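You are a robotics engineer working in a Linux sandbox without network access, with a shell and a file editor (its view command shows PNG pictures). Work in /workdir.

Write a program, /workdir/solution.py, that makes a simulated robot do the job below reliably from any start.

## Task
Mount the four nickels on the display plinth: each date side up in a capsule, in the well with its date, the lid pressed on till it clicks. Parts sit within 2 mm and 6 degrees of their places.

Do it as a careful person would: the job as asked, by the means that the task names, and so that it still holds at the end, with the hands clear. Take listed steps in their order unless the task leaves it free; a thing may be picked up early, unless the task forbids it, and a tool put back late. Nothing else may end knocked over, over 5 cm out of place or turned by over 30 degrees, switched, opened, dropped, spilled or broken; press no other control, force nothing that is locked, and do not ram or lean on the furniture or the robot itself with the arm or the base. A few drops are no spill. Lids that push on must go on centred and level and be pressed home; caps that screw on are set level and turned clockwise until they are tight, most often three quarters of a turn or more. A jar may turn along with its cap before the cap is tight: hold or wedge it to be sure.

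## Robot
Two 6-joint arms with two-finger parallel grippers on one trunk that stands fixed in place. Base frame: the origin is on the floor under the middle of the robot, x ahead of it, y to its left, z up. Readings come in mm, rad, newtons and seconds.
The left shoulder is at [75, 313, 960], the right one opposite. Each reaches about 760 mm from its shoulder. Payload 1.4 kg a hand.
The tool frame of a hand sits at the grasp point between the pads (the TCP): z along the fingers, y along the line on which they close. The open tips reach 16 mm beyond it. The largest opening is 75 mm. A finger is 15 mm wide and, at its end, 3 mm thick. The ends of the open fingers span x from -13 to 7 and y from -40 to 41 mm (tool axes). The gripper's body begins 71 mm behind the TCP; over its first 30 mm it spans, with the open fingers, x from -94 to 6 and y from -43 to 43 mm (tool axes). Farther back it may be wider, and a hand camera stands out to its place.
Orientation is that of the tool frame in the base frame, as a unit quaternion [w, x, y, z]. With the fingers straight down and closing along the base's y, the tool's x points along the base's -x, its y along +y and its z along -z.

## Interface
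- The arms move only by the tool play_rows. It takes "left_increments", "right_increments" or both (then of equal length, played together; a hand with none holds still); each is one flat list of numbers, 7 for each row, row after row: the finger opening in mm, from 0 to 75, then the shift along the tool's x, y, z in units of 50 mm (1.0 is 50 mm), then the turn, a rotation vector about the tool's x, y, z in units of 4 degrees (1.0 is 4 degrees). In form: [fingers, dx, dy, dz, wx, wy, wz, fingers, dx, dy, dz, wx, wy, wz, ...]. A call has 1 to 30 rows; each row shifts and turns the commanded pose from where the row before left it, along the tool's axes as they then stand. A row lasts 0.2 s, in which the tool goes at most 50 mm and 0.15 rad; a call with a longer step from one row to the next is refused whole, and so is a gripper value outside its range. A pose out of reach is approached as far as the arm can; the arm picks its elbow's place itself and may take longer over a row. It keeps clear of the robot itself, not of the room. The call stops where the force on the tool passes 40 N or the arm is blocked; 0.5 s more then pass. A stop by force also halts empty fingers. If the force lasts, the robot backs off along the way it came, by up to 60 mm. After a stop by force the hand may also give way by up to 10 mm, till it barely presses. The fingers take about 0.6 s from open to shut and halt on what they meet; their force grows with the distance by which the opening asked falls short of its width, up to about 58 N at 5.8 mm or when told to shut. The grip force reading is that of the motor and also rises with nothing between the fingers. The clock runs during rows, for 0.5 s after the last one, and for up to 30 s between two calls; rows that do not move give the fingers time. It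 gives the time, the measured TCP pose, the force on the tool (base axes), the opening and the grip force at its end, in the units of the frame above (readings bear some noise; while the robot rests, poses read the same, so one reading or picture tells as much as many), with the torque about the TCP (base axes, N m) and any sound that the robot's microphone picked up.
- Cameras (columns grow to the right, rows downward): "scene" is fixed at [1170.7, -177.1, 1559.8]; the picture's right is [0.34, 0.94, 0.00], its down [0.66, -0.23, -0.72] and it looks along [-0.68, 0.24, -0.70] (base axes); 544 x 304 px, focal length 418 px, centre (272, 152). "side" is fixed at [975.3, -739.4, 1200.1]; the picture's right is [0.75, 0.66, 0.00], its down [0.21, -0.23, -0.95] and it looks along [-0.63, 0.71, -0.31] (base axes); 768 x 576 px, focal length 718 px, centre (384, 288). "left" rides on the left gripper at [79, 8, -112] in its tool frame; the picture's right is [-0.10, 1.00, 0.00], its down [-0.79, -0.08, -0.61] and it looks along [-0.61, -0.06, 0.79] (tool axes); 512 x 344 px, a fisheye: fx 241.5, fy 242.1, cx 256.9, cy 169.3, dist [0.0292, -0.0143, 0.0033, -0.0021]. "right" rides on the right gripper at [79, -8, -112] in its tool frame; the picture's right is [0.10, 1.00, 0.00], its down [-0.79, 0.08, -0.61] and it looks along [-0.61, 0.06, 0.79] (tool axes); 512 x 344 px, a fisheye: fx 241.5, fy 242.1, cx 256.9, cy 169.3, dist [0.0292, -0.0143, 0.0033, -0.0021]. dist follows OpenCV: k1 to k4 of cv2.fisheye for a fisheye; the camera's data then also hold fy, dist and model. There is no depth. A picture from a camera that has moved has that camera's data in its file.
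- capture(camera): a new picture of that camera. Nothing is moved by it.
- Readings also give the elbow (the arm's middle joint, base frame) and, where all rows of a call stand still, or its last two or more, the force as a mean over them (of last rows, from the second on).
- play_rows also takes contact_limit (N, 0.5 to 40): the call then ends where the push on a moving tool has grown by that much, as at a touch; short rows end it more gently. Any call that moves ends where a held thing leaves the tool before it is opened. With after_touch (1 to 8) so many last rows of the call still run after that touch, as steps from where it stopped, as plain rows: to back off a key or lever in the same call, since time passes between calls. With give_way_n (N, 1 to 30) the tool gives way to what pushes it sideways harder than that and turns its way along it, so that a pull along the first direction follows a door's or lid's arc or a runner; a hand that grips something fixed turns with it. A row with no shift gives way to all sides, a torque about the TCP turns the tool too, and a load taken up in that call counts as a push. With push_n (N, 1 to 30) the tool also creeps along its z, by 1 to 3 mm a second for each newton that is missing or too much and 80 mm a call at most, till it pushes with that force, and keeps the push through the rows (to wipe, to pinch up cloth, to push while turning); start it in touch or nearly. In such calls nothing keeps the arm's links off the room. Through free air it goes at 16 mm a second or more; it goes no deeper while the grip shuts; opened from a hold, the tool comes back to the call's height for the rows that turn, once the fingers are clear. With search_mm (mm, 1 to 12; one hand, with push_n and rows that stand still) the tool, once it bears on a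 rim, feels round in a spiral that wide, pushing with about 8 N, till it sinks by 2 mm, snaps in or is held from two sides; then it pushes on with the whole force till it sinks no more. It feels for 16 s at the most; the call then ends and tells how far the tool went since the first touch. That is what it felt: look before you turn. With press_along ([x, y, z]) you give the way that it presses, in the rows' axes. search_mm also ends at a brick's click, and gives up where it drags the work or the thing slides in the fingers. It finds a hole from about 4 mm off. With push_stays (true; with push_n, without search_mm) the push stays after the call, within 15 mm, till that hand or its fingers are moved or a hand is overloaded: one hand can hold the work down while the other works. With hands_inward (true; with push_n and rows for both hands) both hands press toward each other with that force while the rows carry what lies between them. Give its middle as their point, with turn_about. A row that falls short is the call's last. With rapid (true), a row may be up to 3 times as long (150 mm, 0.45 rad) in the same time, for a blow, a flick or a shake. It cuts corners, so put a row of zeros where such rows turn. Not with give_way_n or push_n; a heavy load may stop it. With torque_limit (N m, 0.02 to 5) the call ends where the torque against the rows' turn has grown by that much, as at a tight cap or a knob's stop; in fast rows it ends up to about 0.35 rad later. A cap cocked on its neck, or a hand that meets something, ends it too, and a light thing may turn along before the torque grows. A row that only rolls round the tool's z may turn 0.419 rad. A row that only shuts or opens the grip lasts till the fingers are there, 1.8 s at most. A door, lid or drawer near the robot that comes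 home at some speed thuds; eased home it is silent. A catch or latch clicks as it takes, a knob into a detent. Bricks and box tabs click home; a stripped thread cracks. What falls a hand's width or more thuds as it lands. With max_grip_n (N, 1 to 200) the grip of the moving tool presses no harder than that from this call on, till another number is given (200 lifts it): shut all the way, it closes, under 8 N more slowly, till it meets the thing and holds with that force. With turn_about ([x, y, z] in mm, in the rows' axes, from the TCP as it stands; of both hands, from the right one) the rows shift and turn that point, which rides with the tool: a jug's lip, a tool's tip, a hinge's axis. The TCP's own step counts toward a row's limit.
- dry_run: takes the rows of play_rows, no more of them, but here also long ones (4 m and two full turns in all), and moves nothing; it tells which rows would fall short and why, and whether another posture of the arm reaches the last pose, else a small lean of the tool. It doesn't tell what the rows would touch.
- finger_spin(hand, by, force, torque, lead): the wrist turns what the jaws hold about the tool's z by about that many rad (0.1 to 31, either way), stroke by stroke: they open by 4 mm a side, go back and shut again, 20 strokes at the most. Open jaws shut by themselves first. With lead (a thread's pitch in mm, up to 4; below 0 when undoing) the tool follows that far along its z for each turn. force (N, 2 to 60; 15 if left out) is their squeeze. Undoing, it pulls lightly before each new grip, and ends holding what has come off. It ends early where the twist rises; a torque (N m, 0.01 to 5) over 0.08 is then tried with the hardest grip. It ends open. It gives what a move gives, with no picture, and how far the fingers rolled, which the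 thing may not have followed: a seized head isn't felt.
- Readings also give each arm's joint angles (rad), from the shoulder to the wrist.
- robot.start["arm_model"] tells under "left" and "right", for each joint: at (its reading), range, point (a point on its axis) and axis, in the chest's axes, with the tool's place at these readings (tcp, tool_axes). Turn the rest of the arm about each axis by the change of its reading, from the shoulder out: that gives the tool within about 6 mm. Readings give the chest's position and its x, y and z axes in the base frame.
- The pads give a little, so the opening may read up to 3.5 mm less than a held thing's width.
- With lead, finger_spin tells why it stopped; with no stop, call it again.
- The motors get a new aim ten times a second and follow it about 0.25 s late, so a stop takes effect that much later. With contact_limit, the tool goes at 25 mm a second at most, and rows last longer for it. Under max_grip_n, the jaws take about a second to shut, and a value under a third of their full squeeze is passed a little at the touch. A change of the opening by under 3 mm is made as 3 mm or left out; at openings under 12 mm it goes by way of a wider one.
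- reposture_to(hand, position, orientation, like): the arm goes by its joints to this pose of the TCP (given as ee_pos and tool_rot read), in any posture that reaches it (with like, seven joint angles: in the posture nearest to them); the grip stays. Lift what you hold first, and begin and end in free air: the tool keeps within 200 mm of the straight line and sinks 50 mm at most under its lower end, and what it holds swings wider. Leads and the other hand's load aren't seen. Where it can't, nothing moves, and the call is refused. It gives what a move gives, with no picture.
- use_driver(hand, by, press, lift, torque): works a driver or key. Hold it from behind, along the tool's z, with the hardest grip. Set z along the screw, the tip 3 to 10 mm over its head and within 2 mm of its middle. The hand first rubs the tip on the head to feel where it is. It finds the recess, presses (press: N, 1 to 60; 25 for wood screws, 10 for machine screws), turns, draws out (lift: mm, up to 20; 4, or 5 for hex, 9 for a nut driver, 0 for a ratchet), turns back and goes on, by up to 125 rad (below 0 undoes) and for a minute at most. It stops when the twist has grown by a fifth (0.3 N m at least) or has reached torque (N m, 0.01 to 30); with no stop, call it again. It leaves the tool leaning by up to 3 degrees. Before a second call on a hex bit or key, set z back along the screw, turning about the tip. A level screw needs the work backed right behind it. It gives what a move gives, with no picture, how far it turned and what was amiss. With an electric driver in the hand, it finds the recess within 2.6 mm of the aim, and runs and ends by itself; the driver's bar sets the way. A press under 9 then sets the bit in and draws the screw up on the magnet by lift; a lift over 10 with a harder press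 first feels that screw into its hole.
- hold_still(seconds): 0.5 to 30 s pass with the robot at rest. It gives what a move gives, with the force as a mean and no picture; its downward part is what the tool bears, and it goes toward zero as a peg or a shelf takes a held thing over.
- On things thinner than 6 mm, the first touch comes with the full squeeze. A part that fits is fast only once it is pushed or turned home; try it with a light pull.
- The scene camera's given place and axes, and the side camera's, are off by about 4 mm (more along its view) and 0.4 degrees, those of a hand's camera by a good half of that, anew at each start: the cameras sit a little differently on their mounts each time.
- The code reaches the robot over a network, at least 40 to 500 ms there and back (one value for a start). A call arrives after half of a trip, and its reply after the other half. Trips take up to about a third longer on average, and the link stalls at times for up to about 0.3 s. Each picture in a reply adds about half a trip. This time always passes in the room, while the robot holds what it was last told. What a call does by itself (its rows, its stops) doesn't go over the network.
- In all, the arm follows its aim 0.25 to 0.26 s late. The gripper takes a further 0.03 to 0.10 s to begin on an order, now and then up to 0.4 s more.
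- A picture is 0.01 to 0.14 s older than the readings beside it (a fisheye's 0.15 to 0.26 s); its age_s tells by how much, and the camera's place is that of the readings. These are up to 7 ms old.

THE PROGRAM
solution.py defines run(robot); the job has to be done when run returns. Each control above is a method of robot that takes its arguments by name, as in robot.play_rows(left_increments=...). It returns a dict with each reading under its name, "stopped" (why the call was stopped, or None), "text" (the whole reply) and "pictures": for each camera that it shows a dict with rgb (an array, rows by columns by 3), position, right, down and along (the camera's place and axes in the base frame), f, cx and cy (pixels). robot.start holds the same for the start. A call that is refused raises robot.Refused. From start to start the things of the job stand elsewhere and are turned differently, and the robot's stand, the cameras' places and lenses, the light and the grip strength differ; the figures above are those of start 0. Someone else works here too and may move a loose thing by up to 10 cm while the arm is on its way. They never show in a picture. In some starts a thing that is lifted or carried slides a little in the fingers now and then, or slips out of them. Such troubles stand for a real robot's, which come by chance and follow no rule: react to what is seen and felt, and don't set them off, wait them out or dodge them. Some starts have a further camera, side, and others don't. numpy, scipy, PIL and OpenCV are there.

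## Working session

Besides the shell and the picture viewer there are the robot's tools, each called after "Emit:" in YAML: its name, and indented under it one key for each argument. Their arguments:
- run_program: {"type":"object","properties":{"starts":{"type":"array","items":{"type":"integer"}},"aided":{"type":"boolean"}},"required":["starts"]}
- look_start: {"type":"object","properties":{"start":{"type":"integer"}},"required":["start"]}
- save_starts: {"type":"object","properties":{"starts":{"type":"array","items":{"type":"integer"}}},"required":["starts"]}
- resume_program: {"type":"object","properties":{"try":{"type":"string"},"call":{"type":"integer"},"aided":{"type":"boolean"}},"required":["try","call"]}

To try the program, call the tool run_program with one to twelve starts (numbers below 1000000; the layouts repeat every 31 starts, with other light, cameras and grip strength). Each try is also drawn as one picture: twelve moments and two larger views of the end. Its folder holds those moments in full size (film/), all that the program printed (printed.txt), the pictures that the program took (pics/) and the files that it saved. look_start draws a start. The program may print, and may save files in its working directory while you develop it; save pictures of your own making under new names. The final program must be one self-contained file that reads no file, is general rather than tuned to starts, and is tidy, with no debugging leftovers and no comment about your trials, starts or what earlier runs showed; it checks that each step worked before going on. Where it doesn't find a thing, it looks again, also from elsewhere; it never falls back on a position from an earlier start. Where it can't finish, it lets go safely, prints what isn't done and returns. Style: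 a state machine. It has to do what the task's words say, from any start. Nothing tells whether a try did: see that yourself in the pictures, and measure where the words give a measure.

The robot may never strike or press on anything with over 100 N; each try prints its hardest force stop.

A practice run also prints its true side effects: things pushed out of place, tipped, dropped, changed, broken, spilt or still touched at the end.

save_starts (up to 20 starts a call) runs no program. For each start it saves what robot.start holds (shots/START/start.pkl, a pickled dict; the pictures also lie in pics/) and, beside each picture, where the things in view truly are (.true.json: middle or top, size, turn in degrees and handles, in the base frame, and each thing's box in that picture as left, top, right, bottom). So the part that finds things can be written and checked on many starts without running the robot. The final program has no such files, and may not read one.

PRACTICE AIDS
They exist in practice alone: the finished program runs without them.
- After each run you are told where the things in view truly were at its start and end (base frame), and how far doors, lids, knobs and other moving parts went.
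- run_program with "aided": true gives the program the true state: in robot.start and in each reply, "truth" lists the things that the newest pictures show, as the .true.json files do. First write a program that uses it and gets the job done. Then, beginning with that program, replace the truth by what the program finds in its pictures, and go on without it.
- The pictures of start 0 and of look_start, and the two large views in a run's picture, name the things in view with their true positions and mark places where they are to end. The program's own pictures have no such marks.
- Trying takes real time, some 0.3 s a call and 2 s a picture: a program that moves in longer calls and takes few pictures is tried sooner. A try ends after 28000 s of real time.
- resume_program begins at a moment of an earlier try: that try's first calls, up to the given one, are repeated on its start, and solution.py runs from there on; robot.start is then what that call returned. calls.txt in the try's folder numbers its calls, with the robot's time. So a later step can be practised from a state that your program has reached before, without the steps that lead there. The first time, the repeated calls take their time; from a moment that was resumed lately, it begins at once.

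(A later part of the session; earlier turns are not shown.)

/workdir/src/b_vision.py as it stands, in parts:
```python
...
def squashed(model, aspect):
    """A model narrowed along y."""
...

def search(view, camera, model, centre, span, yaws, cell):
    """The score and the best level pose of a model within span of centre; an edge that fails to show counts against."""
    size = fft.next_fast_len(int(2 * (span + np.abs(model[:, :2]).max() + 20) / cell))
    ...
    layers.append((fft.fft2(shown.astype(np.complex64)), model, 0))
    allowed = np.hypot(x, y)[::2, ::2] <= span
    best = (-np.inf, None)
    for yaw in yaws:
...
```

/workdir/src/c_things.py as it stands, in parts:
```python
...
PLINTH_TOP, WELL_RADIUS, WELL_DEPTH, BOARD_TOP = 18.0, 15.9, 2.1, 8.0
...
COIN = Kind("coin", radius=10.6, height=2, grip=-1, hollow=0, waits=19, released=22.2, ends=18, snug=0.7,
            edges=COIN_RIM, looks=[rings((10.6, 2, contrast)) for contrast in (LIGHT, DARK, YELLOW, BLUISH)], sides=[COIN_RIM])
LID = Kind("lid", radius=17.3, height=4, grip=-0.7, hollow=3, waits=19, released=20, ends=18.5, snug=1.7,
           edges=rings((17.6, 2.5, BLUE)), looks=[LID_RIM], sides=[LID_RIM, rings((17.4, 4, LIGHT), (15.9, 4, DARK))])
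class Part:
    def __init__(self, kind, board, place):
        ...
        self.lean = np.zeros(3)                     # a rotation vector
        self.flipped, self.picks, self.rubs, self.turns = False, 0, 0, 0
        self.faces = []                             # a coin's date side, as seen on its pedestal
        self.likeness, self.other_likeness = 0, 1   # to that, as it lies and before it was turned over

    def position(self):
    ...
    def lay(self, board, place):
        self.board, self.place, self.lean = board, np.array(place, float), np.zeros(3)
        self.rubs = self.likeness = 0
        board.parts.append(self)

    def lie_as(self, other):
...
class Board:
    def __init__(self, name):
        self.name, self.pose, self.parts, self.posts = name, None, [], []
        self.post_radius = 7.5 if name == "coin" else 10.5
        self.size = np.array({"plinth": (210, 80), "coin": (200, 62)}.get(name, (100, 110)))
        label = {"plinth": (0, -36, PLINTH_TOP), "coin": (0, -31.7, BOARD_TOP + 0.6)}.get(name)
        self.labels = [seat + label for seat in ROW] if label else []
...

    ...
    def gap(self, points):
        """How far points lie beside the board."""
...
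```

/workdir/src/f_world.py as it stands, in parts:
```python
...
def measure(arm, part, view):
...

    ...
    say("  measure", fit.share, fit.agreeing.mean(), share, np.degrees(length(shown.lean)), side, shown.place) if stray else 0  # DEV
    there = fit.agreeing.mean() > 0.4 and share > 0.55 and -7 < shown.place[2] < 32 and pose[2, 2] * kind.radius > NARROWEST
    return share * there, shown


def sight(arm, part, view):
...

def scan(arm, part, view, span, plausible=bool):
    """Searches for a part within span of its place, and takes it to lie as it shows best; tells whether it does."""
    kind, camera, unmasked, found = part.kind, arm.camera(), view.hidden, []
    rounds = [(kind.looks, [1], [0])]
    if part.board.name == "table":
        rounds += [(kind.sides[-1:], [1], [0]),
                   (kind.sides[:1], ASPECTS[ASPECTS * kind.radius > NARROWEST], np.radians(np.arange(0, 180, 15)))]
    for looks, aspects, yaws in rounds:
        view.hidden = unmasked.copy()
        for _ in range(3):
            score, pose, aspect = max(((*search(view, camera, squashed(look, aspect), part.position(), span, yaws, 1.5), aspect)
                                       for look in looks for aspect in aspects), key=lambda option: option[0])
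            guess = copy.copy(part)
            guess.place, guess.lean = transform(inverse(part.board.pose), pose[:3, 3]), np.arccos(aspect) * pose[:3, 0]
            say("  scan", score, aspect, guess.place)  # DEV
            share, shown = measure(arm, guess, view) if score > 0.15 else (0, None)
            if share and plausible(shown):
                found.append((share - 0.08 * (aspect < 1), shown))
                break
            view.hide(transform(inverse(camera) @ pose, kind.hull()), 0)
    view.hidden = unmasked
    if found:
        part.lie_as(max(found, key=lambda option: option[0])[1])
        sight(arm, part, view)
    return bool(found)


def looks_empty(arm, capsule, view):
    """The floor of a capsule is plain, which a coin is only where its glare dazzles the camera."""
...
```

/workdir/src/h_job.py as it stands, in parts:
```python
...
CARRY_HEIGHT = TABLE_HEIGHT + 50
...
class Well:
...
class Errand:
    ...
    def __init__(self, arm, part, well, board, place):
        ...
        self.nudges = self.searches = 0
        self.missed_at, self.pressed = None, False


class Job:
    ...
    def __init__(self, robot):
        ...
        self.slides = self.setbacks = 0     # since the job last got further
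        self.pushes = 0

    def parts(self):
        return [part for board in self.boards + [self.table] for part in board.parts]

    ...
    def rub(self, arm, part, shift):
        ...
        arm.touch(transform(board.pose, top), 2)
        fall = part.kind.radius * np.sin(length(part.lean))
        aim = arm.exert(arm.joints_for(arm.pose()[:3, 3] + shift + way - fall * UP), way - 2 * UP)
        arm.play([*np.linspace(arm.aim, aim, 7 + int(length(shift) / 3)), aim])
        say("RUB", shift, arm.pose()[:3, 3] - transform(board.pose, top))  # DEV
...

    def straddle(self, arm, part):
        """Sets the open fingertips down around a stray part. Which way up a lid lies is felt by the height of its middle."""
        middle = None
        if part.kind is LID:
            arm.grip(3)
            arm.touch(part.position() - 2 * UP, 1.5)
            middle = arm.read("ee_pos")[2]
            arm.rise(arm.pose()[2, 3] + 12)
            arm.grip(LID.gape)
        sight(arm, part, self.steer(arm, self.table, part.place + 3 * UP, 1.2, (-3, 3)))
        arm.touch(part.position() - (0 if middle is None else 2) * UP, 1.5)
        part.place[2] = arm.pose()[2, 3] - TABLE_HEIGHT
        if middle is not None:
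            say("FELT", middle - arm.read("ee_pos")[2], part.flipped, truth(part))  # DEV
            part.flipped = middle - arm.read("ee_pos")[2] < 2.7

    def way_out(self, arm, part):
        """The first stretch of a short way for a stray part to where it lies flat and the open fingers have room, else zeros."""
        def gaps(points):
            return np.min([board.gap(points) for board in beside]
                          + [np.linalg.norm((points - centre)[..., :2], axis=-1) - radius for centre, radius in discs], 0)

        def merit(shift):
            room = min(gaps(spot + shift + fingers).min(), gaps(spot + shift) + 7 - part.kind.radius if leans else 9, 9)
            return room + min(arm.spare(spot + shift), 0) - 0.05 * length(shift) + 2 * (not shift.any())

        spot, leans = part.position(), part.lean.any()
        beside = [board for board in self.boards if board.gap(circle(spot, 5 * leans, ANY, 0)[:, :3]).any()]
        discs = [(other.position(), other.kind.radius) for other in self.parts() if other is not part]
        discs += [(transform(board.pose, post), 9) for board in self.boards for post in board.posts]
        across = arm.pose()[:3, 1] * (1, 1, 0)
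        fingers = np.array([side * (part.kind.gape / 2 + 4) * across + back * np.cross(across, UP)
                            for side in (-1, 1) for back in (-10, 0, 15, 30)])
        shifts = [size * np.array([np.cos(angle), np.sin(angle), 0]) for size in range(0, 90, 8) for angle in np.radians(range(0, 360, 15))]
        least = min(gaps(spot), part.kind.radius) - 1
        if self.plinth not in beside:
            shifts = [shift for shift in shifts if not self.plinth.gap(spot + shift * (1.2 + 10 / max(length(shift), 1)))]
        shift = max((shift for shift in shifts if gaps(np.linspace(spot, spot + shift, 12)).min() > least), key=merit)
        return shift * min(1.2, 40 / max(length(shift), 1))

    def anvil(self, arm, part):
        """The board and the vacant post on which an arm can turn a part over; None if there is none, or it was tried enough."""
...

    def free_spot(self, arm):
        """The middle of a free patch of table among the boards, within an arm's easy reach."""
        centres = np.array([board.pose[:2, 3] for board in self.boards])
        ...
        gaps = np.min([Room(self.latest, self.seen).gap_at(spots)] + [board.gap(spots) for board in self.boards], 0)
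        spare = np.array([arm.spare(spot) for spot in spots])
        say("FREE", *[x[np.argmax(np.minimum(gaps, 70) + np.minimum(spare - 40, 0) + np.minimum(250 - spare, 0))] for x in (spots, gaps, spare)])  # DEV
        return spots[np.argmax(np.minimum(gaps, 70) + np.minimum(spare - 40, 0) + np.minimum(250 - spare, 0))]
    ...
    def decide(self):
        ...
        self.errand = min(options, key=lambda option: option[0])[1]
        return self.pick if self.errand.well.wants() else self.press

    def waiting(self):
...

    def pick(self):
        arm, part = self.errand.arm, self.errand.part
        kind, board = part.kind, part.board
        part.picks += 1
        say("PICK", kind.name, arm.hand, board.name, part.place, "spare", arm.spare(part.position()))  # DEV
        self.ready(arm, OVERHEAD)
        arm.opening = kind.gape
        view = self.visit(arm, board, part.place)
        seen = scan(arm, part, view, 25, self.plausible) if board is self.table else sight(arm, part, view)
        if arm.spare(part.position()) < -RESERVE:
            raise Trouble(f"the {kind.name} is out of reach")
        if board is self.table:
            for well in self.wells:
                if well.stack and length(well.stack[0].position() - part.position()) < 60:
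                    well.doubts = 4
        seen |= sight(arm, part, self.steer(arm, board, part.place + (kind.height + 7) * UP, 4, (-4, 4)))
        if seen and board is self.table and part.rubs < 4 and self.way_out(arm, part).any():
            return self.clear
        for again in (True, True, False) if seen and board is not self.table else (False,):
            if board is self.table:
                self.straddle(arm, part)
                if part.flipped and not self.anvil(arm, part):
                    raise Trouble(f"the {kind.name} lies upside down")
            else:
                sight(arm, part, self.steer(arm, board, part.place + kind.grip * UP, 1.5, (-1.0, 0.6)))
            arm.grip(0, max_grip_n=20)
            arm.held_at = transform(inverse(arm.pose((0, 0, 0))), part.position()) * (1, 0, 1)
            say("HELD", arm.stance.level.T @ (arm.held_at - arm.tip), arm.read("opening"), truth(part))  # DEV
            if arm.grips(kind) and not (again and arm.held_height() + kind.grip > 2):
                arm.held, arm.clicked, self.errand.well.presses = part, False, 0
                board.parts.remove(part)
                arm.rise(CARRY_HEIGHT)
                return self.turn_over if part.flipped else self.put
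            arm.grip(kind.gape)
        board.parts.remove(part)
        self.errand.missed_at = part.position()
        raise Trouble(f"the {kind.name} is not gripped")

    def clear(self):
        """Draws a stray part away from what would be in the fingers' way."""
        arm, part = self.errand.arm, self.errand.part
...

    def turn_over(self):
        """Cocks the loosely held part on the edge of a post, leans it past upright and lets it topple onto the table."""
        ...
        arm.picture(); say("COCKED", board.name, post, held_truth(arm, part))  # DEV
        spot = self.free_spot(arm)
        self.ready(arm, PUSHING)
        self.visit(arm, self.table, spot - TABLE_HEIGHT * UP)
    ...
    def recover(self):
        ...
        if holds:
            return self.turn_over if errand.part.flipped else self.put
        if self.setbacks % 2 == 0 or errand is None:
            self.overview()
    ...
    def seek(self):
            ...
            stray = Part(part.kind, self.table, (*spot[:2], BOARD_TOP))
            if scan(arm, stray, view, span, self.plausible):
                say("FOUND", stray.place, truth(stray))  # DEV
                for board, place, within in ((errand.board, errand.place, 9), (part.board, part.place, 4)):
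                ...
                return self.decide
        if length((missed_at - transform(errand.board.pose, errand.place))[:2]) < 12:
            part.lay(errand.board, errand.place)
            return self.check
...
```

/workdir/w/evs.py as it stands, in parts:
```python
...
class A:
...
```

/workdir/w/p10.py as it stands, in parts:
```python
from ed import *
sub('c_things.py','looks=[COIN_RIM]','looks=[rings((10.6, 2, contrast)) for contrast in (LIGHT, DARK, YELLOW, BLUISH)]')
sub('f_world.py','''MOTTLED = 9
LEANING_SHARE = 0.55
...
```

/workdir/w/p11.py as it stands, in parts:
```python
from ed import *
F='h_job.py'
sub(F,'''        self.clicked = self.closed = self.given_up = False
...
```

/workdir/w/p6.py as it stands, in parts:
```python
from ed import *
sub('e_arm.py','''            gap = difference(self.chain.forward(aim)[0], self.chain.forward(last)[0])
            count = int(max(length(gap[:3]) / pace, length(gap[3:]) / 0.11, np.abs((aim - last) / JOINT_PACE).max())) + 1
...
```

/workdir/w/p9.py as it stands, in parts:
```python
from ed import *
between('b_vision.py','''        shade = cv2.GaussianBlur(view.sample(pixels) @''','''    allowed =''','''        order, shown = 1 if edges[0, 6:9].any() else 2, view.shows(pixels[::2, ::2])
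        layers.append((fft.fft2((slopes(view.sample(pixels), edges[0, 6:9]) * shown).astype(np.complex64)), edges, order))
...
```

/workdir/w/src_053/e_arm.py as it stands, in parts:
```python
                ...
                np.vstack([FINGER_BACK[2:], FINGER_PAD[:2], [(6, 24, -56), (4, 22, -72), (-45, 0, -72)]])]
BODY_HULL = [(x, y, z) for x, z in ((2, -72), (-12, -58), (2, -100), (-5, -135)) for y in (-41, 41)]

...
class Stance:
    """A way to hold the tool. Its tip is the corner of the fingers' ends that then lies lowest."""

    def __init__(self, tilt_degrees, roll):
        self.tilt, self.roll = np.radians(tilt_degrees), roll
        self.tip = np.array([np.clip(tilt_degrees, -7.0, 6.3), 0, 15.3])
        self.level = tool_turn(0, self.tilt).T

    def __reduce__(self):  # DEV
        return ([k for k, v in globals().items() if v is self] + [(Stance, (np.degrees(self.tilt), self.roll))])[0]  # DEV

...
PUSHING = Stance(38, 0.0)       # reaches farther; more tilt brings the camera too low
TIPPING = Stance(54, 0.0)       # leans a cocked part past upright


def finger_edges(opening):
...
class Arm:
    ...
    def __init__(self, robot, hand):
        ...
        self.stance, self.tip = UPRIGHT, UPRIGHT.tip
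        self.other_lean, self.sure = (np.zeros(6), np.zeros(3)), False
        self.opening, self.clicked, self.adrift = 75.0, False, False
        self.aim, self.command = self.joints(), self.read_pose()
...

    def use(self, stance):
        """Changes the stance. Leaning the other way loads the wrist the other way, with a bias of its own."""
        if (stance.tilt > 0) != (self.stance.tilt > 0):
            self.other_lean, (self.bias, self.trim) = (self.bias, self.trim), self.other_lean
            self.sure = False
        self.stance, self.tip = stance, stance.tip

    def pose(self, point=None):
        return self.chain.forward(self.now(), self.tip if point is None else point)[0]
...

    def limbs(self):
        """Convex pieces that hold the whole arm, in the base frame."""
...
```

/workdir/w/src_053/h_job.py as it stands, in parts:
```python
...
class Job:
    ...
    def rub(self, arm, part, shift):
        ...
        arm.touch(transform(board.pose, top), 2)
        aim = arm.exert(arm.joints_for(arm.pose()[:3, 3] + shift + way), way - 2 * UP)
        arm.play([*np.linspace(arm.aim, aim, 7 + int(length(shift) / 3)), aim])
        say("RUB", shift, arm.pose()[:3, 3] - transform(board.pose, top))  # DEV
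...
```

```bash
cd /workdir/w; cp -r ../src src_059; cat > p12.py <<'EOF'
from ed import *
F='h_job.py'
# vision: skip places already tried instead of masking them
sub('b_vision.py','''def search(view, camera, model, centre, span, yaws, cell):
    """The score and the best level pose of a model within span of centre; an edge that fails to show counts against."""''',
'''def search(view, camera, model, centre, span, yaws, cell, tried=()):
    """The score and the best level pose of a model within span of centre, off the places tried. Missing edges count against."""''')
sub('b_vision.py','''    allowed = np.hypot(x, y)[::2, ::2] <= span
''','''    allowed = np.all([np.hypot(x, y) <= span] + [np.hypot(x + centre[0] - place[0], y + centre[1] - place[1]) > 6 for place in tried], 0)[::2, ::2]
''')
between('f_world.py','def scan(arm, part, view, span','def looks_empty','''def scan(arm, part, view, span, plausible=bool):
    """Searches for a part within span of its place, and takes it to lie as it shows best; tells whether it does."""
    kind, found = part.kind, []
    rounds = [(kind.looks, [1], [0])]
    if part.board.name == "table":
        rounds += [(kind.sides[-1:], [1], [0]),
                   (kind.sides[:1], ASPECTS[ASPECTS * kind.radius > NARROWEST], np.radians(np.arange(0, 180, 15)))]
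    for looks, aspects, yaws in rounds:
        tried = []
        for _ in range(4):
            score, pose, aspect = max(((*search(view, arm.camera(), squashed(look, aspect), part.position(), span, yaws, 1.5, tried), aspect)
                                       for look in looks for aspect in aspects), key=lambda option: option[0])
            tried.append(pose[:3, 3])
            guess = copy.copy(part)
            guess.place, guess.lean = transform(inverse(part.board.pose), pose[:3, 3]), np.arccos(aspect) * pose[:3, 0]
            say("  scan", score, aspect, guess.place)  # DEV
            share, shown = measure(arm, guess, view) if score > 0.15 else (0, None)
            if share and plausible(shown):
                found.append((share - 0.08 * (aspect < 1), shown))
                break
    if found:
        part.lie_as(max(found, key=lambda option: option[0])[1])
        sight(arm, part, view)
    return bool(found)


''')
sub('f_world.py','-7 < shown.place[2] < 32','-9 < shown.place[2] < 32')
# things
sub('c_things.py','''        self.post_radius = 7.5 if name == "coin" else 10.5
''','''        self.post_radius = 7.5 if name == "coin" else 10.5
        self.top = PLINTH_TOP if name == "plinth" else BOARD_TOP
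''')
sub('c_things.py','''        self.flipped, self.picks, self.rubs, self.turns = False, 0, 0, 0
''','''        self.flipped, self.picks, self.turns = False, 0, 0
''')
sub('c_things.py','''        self.rubs = self.likeness = 0
''','''        self.likeness = 0
''')
# arm
sub('e_arm.py','''    """A way to hold the tool. Its tip is the corner of the fingers' ends that then lies lowest."""

    def __init__(self, tilt_degrees, roll):
        self.tilt, self.roll = np.radians(tilt_degrees), roll
''','''    """A way to hold the tool. Its tip is the corner of the fingers' ends that then lies lowest.

    Stances of one family load the wrist alike, and so share a bias; an odd one is a family of its own.
    """

    def __init__(self, tilt_degrees, roll, odd=False):
        self.tilt, self.roll, self.odd = np.radians(tilt_degrees), roll, odd
        self.family = (tilt_degrees, roll) if odd else tilt_degrees > 0
''')
sub('e_arm.py','''[(Stance, (np.degrees(self.tilt), self.roll))])[0]''','''[(Stance, (np.degrees(self.tilt).round(6), self.roll, self.odd))])[0]''')
sub('e_arm.py','''TIPPING = Stance(54, 0.0)       # leans a cocked part past upright
''','''TIPPING = Stance(54, 0.0)       # leans a cocked part past upright
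ODD_STANCES = [Stance(tilt, roll, odd=True) for tilt in (0, 15, 30) for roll in np.linspace(-2, 2, 17)] + [Stance(-26, -2.0, odd=True)]
''')
sub('e_arm.py','''        self.other_lean, self.sure = (np.zeros(6), np.zeros(3)), False
''','''        self.families, self.sure = {}, False
''')
between('e_arm.py','    def use(self, stance):','    def pose(self','''    def use(self, stance):
        if stance.family != self.stance.family:
            self.families[self.stance.family] = self.bias, self.trim
            self.bias, self.trim = self.families.get(stance.family, (np.zeros(6), np.zeros(3)))
            self.sure = False
        self.stance, self.tip = stance, stance.tip

''')
sub('e_arm.py','''    def limbs(self):''','''    def fingers_at(self, position, stance, kind):
        """Points of the fingers as they close on a part with the tip at position; None where that is out of easy reach."""
        joints = self.solve(position, stance)
        if joints is None or stance.odd and joints[2] < 0.5:
            return None
        points = [(x, side * y, z) for x, _, z in FINGER_OUTLINE for y in (kind.radius + 1, kind.gape / 2 + 3) for side in (-1, 1)]
        return transform(self.chain.forward(joints)[0], points)

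    def limbs(self):''')
sub('e_arm.py','''BODY_HULL = ''','''FINGER_OUTLINE = np.vstack([np.linspace(start, end, 6) for start, end in itertools.pairwise(
    [FINGER_BACK[2], (6.3, 0, 15.3), (-7, 0, 15.3), FINGER_PAD[1], FINGER_PAD[0]])])
BODY_HULL = ''')
# job
sub(F,'''        self.missed_at, self.pressed = None, False
''','''        self.missed_at, self.pressed = None, False
        self.stance = OVERHEAD
''')
sub(F,'''        self.pushes = 0

''','''        self.pushes = 0
        self.mirages = []                   # where a stray part seemed to lie from afar but not from near

''')
sub(F,'''        fall = part.kind.radius * np.sin(length(part.lean))
        aim = arm.exert(arm.joints_for(arm.pose()[:3, 3] + shift + way - fall * UP), way - 2 * UP)
''','''        aim = arm.exert(arm.joints_for(arm.pose()[:3, 3] + shift + way), way - 2 * UP)
''')
between(F,'    def straddle(self, arm, part):','    def anvil(self','''    def straddle(self, arm, part):
        """Sets the open fingertips down around a stray part. Which way up a lid lies is felt by the height of its middle."""
        def ground():
            return np.r_[part.position()[:2], TABLE_HEIGHT + floor]

        floor, middle = part.place[2], None
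        sight(arm, part, self.steer(arm, self.table, part.place + (part.kind.height + 9) * UP, 4, (-4, 4)))
        if part.kind is LID:
            arm.grip(3)
            arm.touch(ground() - UP, 1.5)
            middle = arm.read("ee_pos")[2]
            arm.rise(arm.pose()[2, 3] + 12)
            arm.grip(LID.gape)
        sight(arm, part, self.steer(arm, self.table, ground() + (4 - TABLE_HEIGHT) * UP, 1.2, (-3, 3)))
        arm.touch(ground() - UP, 1.5)
        part.place[2] = arm.pose()[2, 3] - TABLE_HEIGHT
        if middle is not None:
            say("FELT", middle - arm.read("ee_pos")[2], part.flipped, truth(part))  # DEV
            part.flipped = middle - arm.read("ee_pos")[2] < 2.7

    def room(self, part, points):
        """The least distance of some points from whatever stands higher than they do, other than part."""
        discs = [(other.position() + other.kind.height * UP, other.kind.radius) for other in self.parts() if other is not part]
        discs += [(transform(board.pose, post), board.post_radius) for board in self.boards for post in board.posts]
        things = [(top[2], np.linalg.norm((points - top)[:, :2], axis=1) - radius) for top, radius in discs]
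        things += [(TABLE_HEIGHT + board.top, board.gap(points)) for board in self.boards]
        return min(gaps[points[:, 2] < height - 1.5].min(initial=50) for height, gaps in things)

    def best_stance(self, arm, part):
        """The room that the fingers have around a stray part at best, and the stance that gives it."""
        def merit(stance):
            fingers = arm.fingers_at(part.position(), stance, part.kind)
            if fingers is None:
                return -np.inf, -np.inf, stance
            across = (fingers[1] - fingers[0]) / length(fingers[1] - fingers[0])
            room = self.room(part, fingers)
            return min(room, 14) - 10 * length(np.cross(across, part.lean)) - 4 * abs(stance.tilt) + 2 * (stance is OVERHEAD), room, stance

        return max(map(merit, [OVERHEAD] + ODD_STANCES), key=lambda option: option[0])[1:]

    def way_out(self, part, fingers):
        """The first stretch of a short way for a stray part to where the fingers have more room; zeros if there is none."""
        def merit(shift):
            return min(self.room(part, fingers + shift), 9) + min(self.errand.arm.spare(spot + shift), 0) - 0.05 * length(shift)

        spot = part.position()
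        shifts = [size * np.array([np.cos(angle), np.sin(angle), 0]) for size in range(0, 60, 8) for angle in np.radians(range(0, 360, 15))]
        if not self.plinth.gap(spot):
            shifts = [shift for shift in shifts if not self.plinth.gap(spot + shift * (1.2 + 10 / max(length(shift), 1)))]
        least = min(self.room(part, spot[None]), part.kind.radius) - 1
        shift = max((shift for shift in shifts if self.room(part, np.linspace(spot, spot + shift, 12)) > least), key=merit)
        return shift * min(1.2, 40 / max(length(shift), 1))

''')
sub(F,'''    def free_spot(self, arm):
        """The middle of a free patch of table among the boards, within an arm's easy reach."""''','''    def free_spot(self, arm, reach):
        """The middle of a free patch of table among the boards, somewhat less than reach from an arm's base."""''')
sub(F,'''        spare = np.array([arm.spare(spot) for spot in spots])
''','''        spare = reach - np.linalg.norm((spots - arm.base)[:, :2], axis=1)
''')
sub(F,'''np.minimum(spare - 40, 0) + np.minimum(250 - spare, 0))''','''np.minimum(spare, 0) + np.minimum(210 - spare, 0))''',2)
sub(F,'''        spot = self.free_spot(arm)
''','''        spot = self.free_spot(arm, arm.reach - 40)
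''')
sub(F,'''        return self.pick if self.errand.well.wants() else self.press
''','''        if not self.errand.well.wants():
            return self.press
        return self.size_up if self.errand.part.board is self.table else self.pick
''')
between(F,'    def pick(self):','    def turn_over(self):','''    def pick(self):
        arm, part = self.errand.arm, self.errand.part
        kind, board = part.kind, part.board
        say("PICK", kind.name, arm.hand, board.name, part.place, "spare", arm.spare(part.position()))  # DEV
        part.picks += 1
        self.ready(arm, OVERHEAD)
        arm.opening = kind.gape
        seen = sight(arm, part, self.visit(arm, board, part.place))
        if arm.spare(part.position()) < -RESERVE:
            raise Trouble(f"the {kind.name} is out of reach")
        seen |= sight(arm, part, self.steer(arm, board, part.place + (kind.height + 7) * UP, 4, (-4, 4)))
        for again in (True, True, False) if seen else (False,):
            sight(arm, part, self.steer(arm, board, part.place + kind.grip * UP, 1.5, (-1.0, 0.6)))
            if self.take(arm, part, again):
                return self.put
        raise self.missed(part, "is not gripped")

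    def take(self, arm, part, fussy=False):
        """Shuts the fingers and lifts the part if they hold it, and hold it deep enough where that is asked; else opens them."""
        arm.grip(0, max_grip_n=20)
        arm.held_at = transform(inverse(arm.pose((0, 0, 0))), part.position()) * (1, 0, 1)
        say("HELD", arm.stance.level.T @ (arm.held_at - arm.tip), arm.read("opening"), truth(part))  # DEV
        if not arm.grips(part.kind) or fussy and arm.held_height() + part.kind.grip > 2:
            arm.grip(part.kind.gape)
            return False
        arm.held, arm.clicked, self.errand.well.presses = part, False, 0
        part.board.parts.remove(part)
        arm.rise(CARRY_HEIGHT)
        return True

    def missed(self, part, how):
        """Strikes a part off its board, so that it will be sought; gives the trouble to raise."""
        part.board.parts.remove(part)
        self.errand.missed_at = part.position()
        return Trouble(f"the {part.kind.name} {how}")

    def size_up(self):
        """Looks at a stray part from near, with the fingers out of the way, and chooses how to get hold of it."""
        errand = self.errand
        arm, part = errand.arm, errand.part
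        part.picks += 1
        self.ready(arm, OVERHEAD)
        arm.opening = 75.0
        if not any(scan(arm, part, self.visit(arm, self.table, part.place + offset), 25, self.plausible)
                   for offset in ((0, 0, 0), (-20, 0, 0), (0, 20 * arm.side, 0))):
            self.mirages.append(part.position())
            raise self.missed(part, "is not seen from near")
        spot = part.position()
        part.place[2] = max([0, part.place[2] - 7] + [board.top for board in self.boards if not board.gap(spot)])
        fingers = arm.fingers_at(part.position(), OVERHEAD, part.kind)
        if fingers is None:
            raise Trouble(f"the {part.kind.name} is out of reach")
        for well in self.wells:
            if well.stack and length(well.stack[0].position() - spot) < 60:
                well.doubts = 4
        level_enough = not part.lean.any() and self.room(part, part.position()[None] + 5.5 * UP) > part.kind.radius + 1
        room, errand.stance = self.best_stance(arm, part)
        say("SIZE", part.kind.name, arm.hand, part.place, np.degrees(length(part.lean)), level_enough, self.room(part, fingers), room, np.degrees(errand.stance.tilt), errand.stance.roll, truth(part))  # DEV
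        if level_enough and self.room(part, fingers) > min(5, max(room - 2, 1)) or part.picks > 16:
            return self.pick_stray
        shift = self.way_out(part, fingers) if room < 1 and part.picks % 3 else np.zeros(3)
        if not shift.any():
            return self.fetch
        self.rub(arm, part, shift)
        part.place, part.lean = part.place + 0.7 * shift, np.zeros(3)
        return self.decide

    def pick_stray(self):
        arm, part = self.errand.arm, self.errand.part
        arm.opening = part.kind.gape
        self.straddle(arm, part)
        if part.flipped and not self.anvil(arm, part):
            raise Trouble(f"the {part.kind.name} lies upside down")
        if not self.take(arm, part):
            raise self.missed(part, "is not gripped")
        return self.carry_on

    def fetch(self):
        """Takes a stray part that leans or is hemmed in, with the fingers turned to where they have room."""
        arm, part = self.errand.arm, self.errand.part
        board = min(self.boards, key=lambda board: board.gap(part.position()))
        place = transform(inverse(board.pose), part.position())
        self.errand.askew = True
        self.ready(arm, self.errand.stance)
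        arm.opening = part.kind.gape
        self.visit(arm, board, place)
        self.steer(arm, board, np.r_[place[:2], max(place[2] + 12, 26)], 1.5, (-3, 3))
        part.place = transform(board.pose, place) - TABLE_HEIGHT * UP
        arm.glide(arm.joints_for(part.position() + 2 * UP), 6)
        say("DOWN", arm.pose()[:3, 3] - part.position())  # DEV
        arm.touch(part.position() - UP, 1)
        say("DOWN", arm.pose()[:3, 3] - part.position())  # DEV
        if not self.take(arm, part):
            raise self.missed(part, "is not gripped")
        return self.set_down

    def carry_on(self):
        """The next step with the part in the hand."""
        return self.set_down if self.errand.askew else self.turn_over if self.errand.part.flipped else self.put

    def set_down(self):
        """Lays a part that is held askew on a free patch of the table."""
        arm, part = self.errand.arm, self.errand.part
        self.visit(arm, self.table, self.free_spot(arm, arm.reach_in(arm.stance) - 15) - TABLE_HEIGHT * UP)
        spot = np.r_[arm.pose()[:2, 3], TABLE_HEIGHT]
        arm.glide(arm.joints_for(spot + 3 * UP), 9)
        arm.held, part.flipped = None, False
        part.lay(self.table, spot - TABLE_HEIGHT * UP)
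        arm.grip(part.kind.gape)
        arm.rise(CARRY_HEIGHT)
        return self.decide

''')
sub(F,'''        self.stance = OVERHEAD
''','''        self.stance, self.askew = OVERHEAD, False     # for a stray part that cannot be picked up level
''')
sub(F,'''            board.parts.remove(part)
            errand.missed_at = part.position()
            raise Trouble(f"the {part.kind.name} is not seen in its place")
''','''            raise self.missed(part, "is not seen in its place")
''')
sub(F,'''            return self.turn_over if errand.part.flipped else self.put
''','''            return self.carry_on
''')
sub(F,'''            if scan(arm, stray, view, span, self.plausible):
''','''            if scan(arm, stray, view, span, lambda shown: self.plausible(shown) and all(
                    length((shown.position() - mirage)[:2]) > 6 for mirage in self.mirages)):
''')
sub(F,'''        if length((missed_at - transform(errand.board.pose, errand.place))[:2]) < 12:
''','''        self.mirages = []
        in_capsule = errand.board is self.plinth and part.kind is COIN and errand.searches == 1
        if length((missed_at - transform(errand.board.pose, errand.place))[:2]) < (70 if in_capsule else 12):
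''')
EOF
python p12.py; cd ..; sh w/mk.sh; cd w; cat evs.py | head -50; python --version
```

```text
# stray detection on the gathered samples: python evs.py [module with overrides]
from off import *
import lib,multiprocessing as mp,collections
S=pickle.load(open('samples.pkl','rb'))
K={'capsule':CAPSULE,'coin':COIN,'lid':LID}
class A:
    def __init__(s,c):s.c=c
    def camera(s):return s.c
def setup(e):
    B={n:Board(n) for n in e['boards']}
    for n,b in B.items():b.pose=e['boards'][n];b.parts=[]
    for n,k,p in e['known']:B[n].parts.append(Part(K[k],B[n],p))
    t=Board('table');t.pose=level(0,0,0)
    v=masked(dict(e['pic'],opening=e['opening'],mount=e['mount']));ci=inverse(e['camera'])
    # shift between truth and belief, from the boards that truth lists
    names={'display plinth':'plinth','find board':'coin','lid board':'lid','capsule board':'capsule'}
    c=np.array(e['truth']['centre']);sh=[(length((np.array(x['centre'])-c)[:2]),(B[names[x['name']]].pose[:3,3]-x['centre'])*(1,1,0)) for x in e['things'] if x['name'] in names]
    sh=min(sh,key=lambda a:a[0])[1] if sh else np.zeros(3)
    for o in e['others']: v.hide(transform(ci@frame(o+sh-3*UP),LID.hull()),2)
    return B,t,v,ci,c+sh
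def hideknown(B,v,ci,span):
    known=[(p.board,p.place,p.kind) for b in B.values() for p in b.parts]+[(B['lid'],p-COIN.height*UP,COIN) for p in B['lid'].posts]
    known+=[(B['plinth'],s+CAPSULE.ends*UP,CAPSULE) for s in ROW if span>30]
    for b,p,k in known:v.hide(transform(ci@b.pose@frame(p),k.hull()),2)
def one(a):
    i,kind,neg=a;e=S[i];B,t,v,ci,c=setup(e);r=np.random.default_rng(i);span=(75 if neg else 28) if e['tag']=='first' else 25
    hideknown(B,v,ci,span)
    if neg: v.hide(transform(ci@frame(c-3*UP),K[e['part']].hull()*(1.15,1.15,1)),3)
    p=Part(K[kind],t,(*(c[:2]+r.normal(0,5,2)),BOARD_TOP if e['tag']=='first' else max(0,c[2]-762)));lib.OUT.clear()
    def plausible(s):
        pos=s.position();there=transform(inverse(B['plinth'].pose),pos)
        if s.kind is COIN and any(length((transform(B[n].pose,q)-pos)[:2])<5 for n in('lid','capsule') for q in B[n].posts):return False
        if B['plinth'].gap(pos)>0:return True
        return there[2]>8 and not(s.flipped and min(length((there-q)[:2]) for q in ROW)<6)
    ok=lib.scan(A(e['camera']),p,v,span,plausible)
    ray=transform(ci,p.position()+K[kind].height/2*UP);tr=transform(ci,c);err=length(np.cross(ray/length(ray),tr))
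    return i,kind,neg,ok,err,p.position()[2]+K[kind].height/2-c[2],p.flipped,getattr(p,'lean',None),p.position(),list(lib.OUT)
if __name__=='__main__':
    lib.trace=lambda *a:None
    jobs=[(i,e['part'],False) for i,e in enumerate(S)]+[(i,k,True) for i,e in enumerate(S) for k in K]
    R=mp.Pool(2).map(one,jobs);pickle.dump(R,open('evs.pkl','wb'))
    C=collections.defaultdict(list)
    for i,kind,neg,ok,err,dz,fl,lean,pos,_ in R:
        e=S[i];t=e['truth']['tilt']
        if neg:C['false',kind,e['tag']].append(i if ok else None)
        else:C['miss',kind,e['tag'],'lean' if 10<t<170 else 'flat'].append(None if ok and err<13 else f"{i}{'!' if ok else ''}:{t}")
    for k in sorted(C):print(*k,f"{sum(x is not None for x in C[k])}/{len(C[k])}",*[x for x in C[k] if x is not None][:14])
Python 3.13.15
```

```bash
cd /workdir/w; cat > p13.py <<'EOF'
from ed import *
F='h_job.py'
sub(F,'''        if not self.take(arm, part):
            raise self.missed(part, "is not gripped")
        return self.carry_on
''','''        self.errand.askew = part.kind is COIN and not part.likeness and part.picks < 6
        if not self.take(arm, part):
            raise self.missed(part, "is not gripped")
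        return self.carry_on
''')
sub(F,'''        """Lays a part that is held askew on a free patch of the table."""''','''        """Lays a part that is held askew, or whose face has not shown, on a free patch of the table."""''')
EOF
python p13.py; cd ..; cat > w/hook_drops.py <<'EOF'
MAXT=40
import lib
rnd=np.random.default_rng(int(abs(job.arms[0].read('ee_pos')[0])*100)+1)
def my_inject(job):
    e=job.errand;a=e.arm;p=e.part
    if e.board is not job.plinth: return 0
    if not hasattr(p,'left'):
        p.left=3 if p.kind is COIN else int(rnd.random()<0.7);p.source=a.pose()[:3,3]
    else: say("REGAINED",held_truth(a,p));job.setbacks=p.picks=p.turns=0;p.other_likeness=1;job.mirages=[]
    if not p.left: return 0
    p.left-=1
    start=p.source;goal=transform(e.board.pose,e.place);h=CARRY_HEIGHT
    if rnd.random()<0.3: q=start+rnd.normal(0,9,3);h-=8
    else:
        for _ in range(100):
            s=rnd.uniform(0.05,1);q=start*(1-s)+goal*s+rnd.normal(0,6,3)
            if min(b.gap(q) for b in job.boards)<10 and length((q-goal)[:2])>12 and a.spare(q)>0:break
    near=min(job.boards,key=lambda b:b.gap(q))
    say("INJECT",e.part.kind.name,near.name,transform(inverse(near.pose),q)[:2].round())
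    a.travel(q,h);a.grip(e.part.kind.gape)
    raise Trouble("drop")
lib.inject=my_inject
import builtins
def print(*a):
    if 'drop' not in a: builtins.print(*[str(x)[:44] for x in a],end='; ')
def stop(job,state): return job.robot.calls>400 and state.__name__=='put' or job.robot.calls>470
job.report=lambda:None
EOF
sed -i 's/^job.report=.*/lib.Job.report=lambda s:None/' w/hook_drops.py
cp w/hook_drops.py w/hook.py; sh w/mk.sh; cd w; cat > t2.py <<'EOF'
from lib import *
import pickle,time,glob
for d,c in (('059_start22',228),('059_start22',278),('059_start17',84),('059_start29',0)):
    f=f'/workdir/runs/{d}/job{c}.pkl'
    try: job=pickle.load(open(f,'rb'))
    except Exception as e: print(e);continue
    for b in job.boards: b.top=PLINTH_TOP if b.name=='plinth' else BOARD_TOP
    a,p=job.errand.arm,job.errand.part
    spot=p.position();p.place[2]=max([0,p.place[2]-7]+[b.top for b in job.boards if not b.gap(spot)])
    t=time.time();fi=a.fingers_at(p.position(),OVERHEAD,p.kind);r,s=job.best_stance(a,p)
    print(p.place,job.room(p,fi),r,np.degrees(s.tilt),s.roll,time.time()-t,job.way_out(p,fi),time.time()-t,job.free_spot(a,a.reach_in(s)-15))
EOF
python t2.py; (timeout 500 python evs.py | head -30)
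```

```text
[345.35  72.22   8.  ] -3.7378133330044125 7.042936783167372 29.999999999999996 1.0 0.09434199333190918 [28.8  0.   0. ] 0.1949312686920166 [ 360.   -127.88  760.  ]
[358.07  73.7    0.  ] -5.253327575758693 4.535750248239481 14.999999999999998 -0.5 0.09055185317993164 [28.8  0.   0. ] 0.18660736083984375 [ 360.   -127.88  760.  ]
[541.18  48.52  18.  ] 3.87262608824199 14.819206921900644 29.999999999999996 -0.25 0.2671234607696533 [-8.31  4.8   0.  ] 0.3330879211425781 [443.81 -45.   760.  ]
[Errno 2] No such file or directory: '/workdir/runs/059_start29/job0.pkl'
false capsule first 2/72 83 125
false capsule low 0/71
false coin first 5/72 16 20 91 97 99
false coin low 0/71
false lid first 1/72 111
false lid low 0/71
miss capsule first flat 1/13 137:0
miss capsule first lean 2/11 42:90 117:90
miss capsule low flat 1/13 138:0
miss capsule low lean 3/11 43:90 65:66 118:90
miss coin first flat 2/18 24:0 97:180
miss coin first lean 0/6
miss coin low flat 0/17
miss coin low lean 1/6 100:30
miss lid first flat 1/13 103:0
miss lid first lean 0/11
miss lid low flat 1/13 104:0
miss lid low lean 0/11
```

```bash
cd /workdir/w; python - <<'EOF'
from ed import *
sub('h_job.py','''            return min(room, 14) - 10 * length(np.cross(across, part.lean)) - 4 * abs(stance.tilt) + 2 * (stance is OVERHEAD), room, stance
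''','''            return min(room, 12) - 10 * length(np.cross(across, part.lean)) - 7 * abs(stance.tilt) * stance.odd, room, stance
''')
EOF
cd ..; sh w/mk.sh; cd w; python t2.py
```

```text
[345.35  72.22   8.  ] -3.7378133330044125 4.343978196958444 0.0 0.0 0.08516645431518555 [28.8  0.   0. ] 0.18050765991210938 [392.    64.12 760.  ]
[358.07  73.7    0.  ] -5.253327575758693 4.535750248239481 14.999999999999998 -0.5 0.0851287841796875 [28.8  0.   0. ] 0.17525458335876465 [ 360.   -127.88  760.  ]
[541.18  48.52  18.  ] 3.87262608824199 12.129789964864493 14.999999999999998 -0.25 0.24707818031311035 [-8.31  4.8   0.  ] 0.3080708980560303 [443.81 -45.   760.  ]
[Errno 2] No such file or directory: '/workdir/runs/059_start29/job0.pkl'
```

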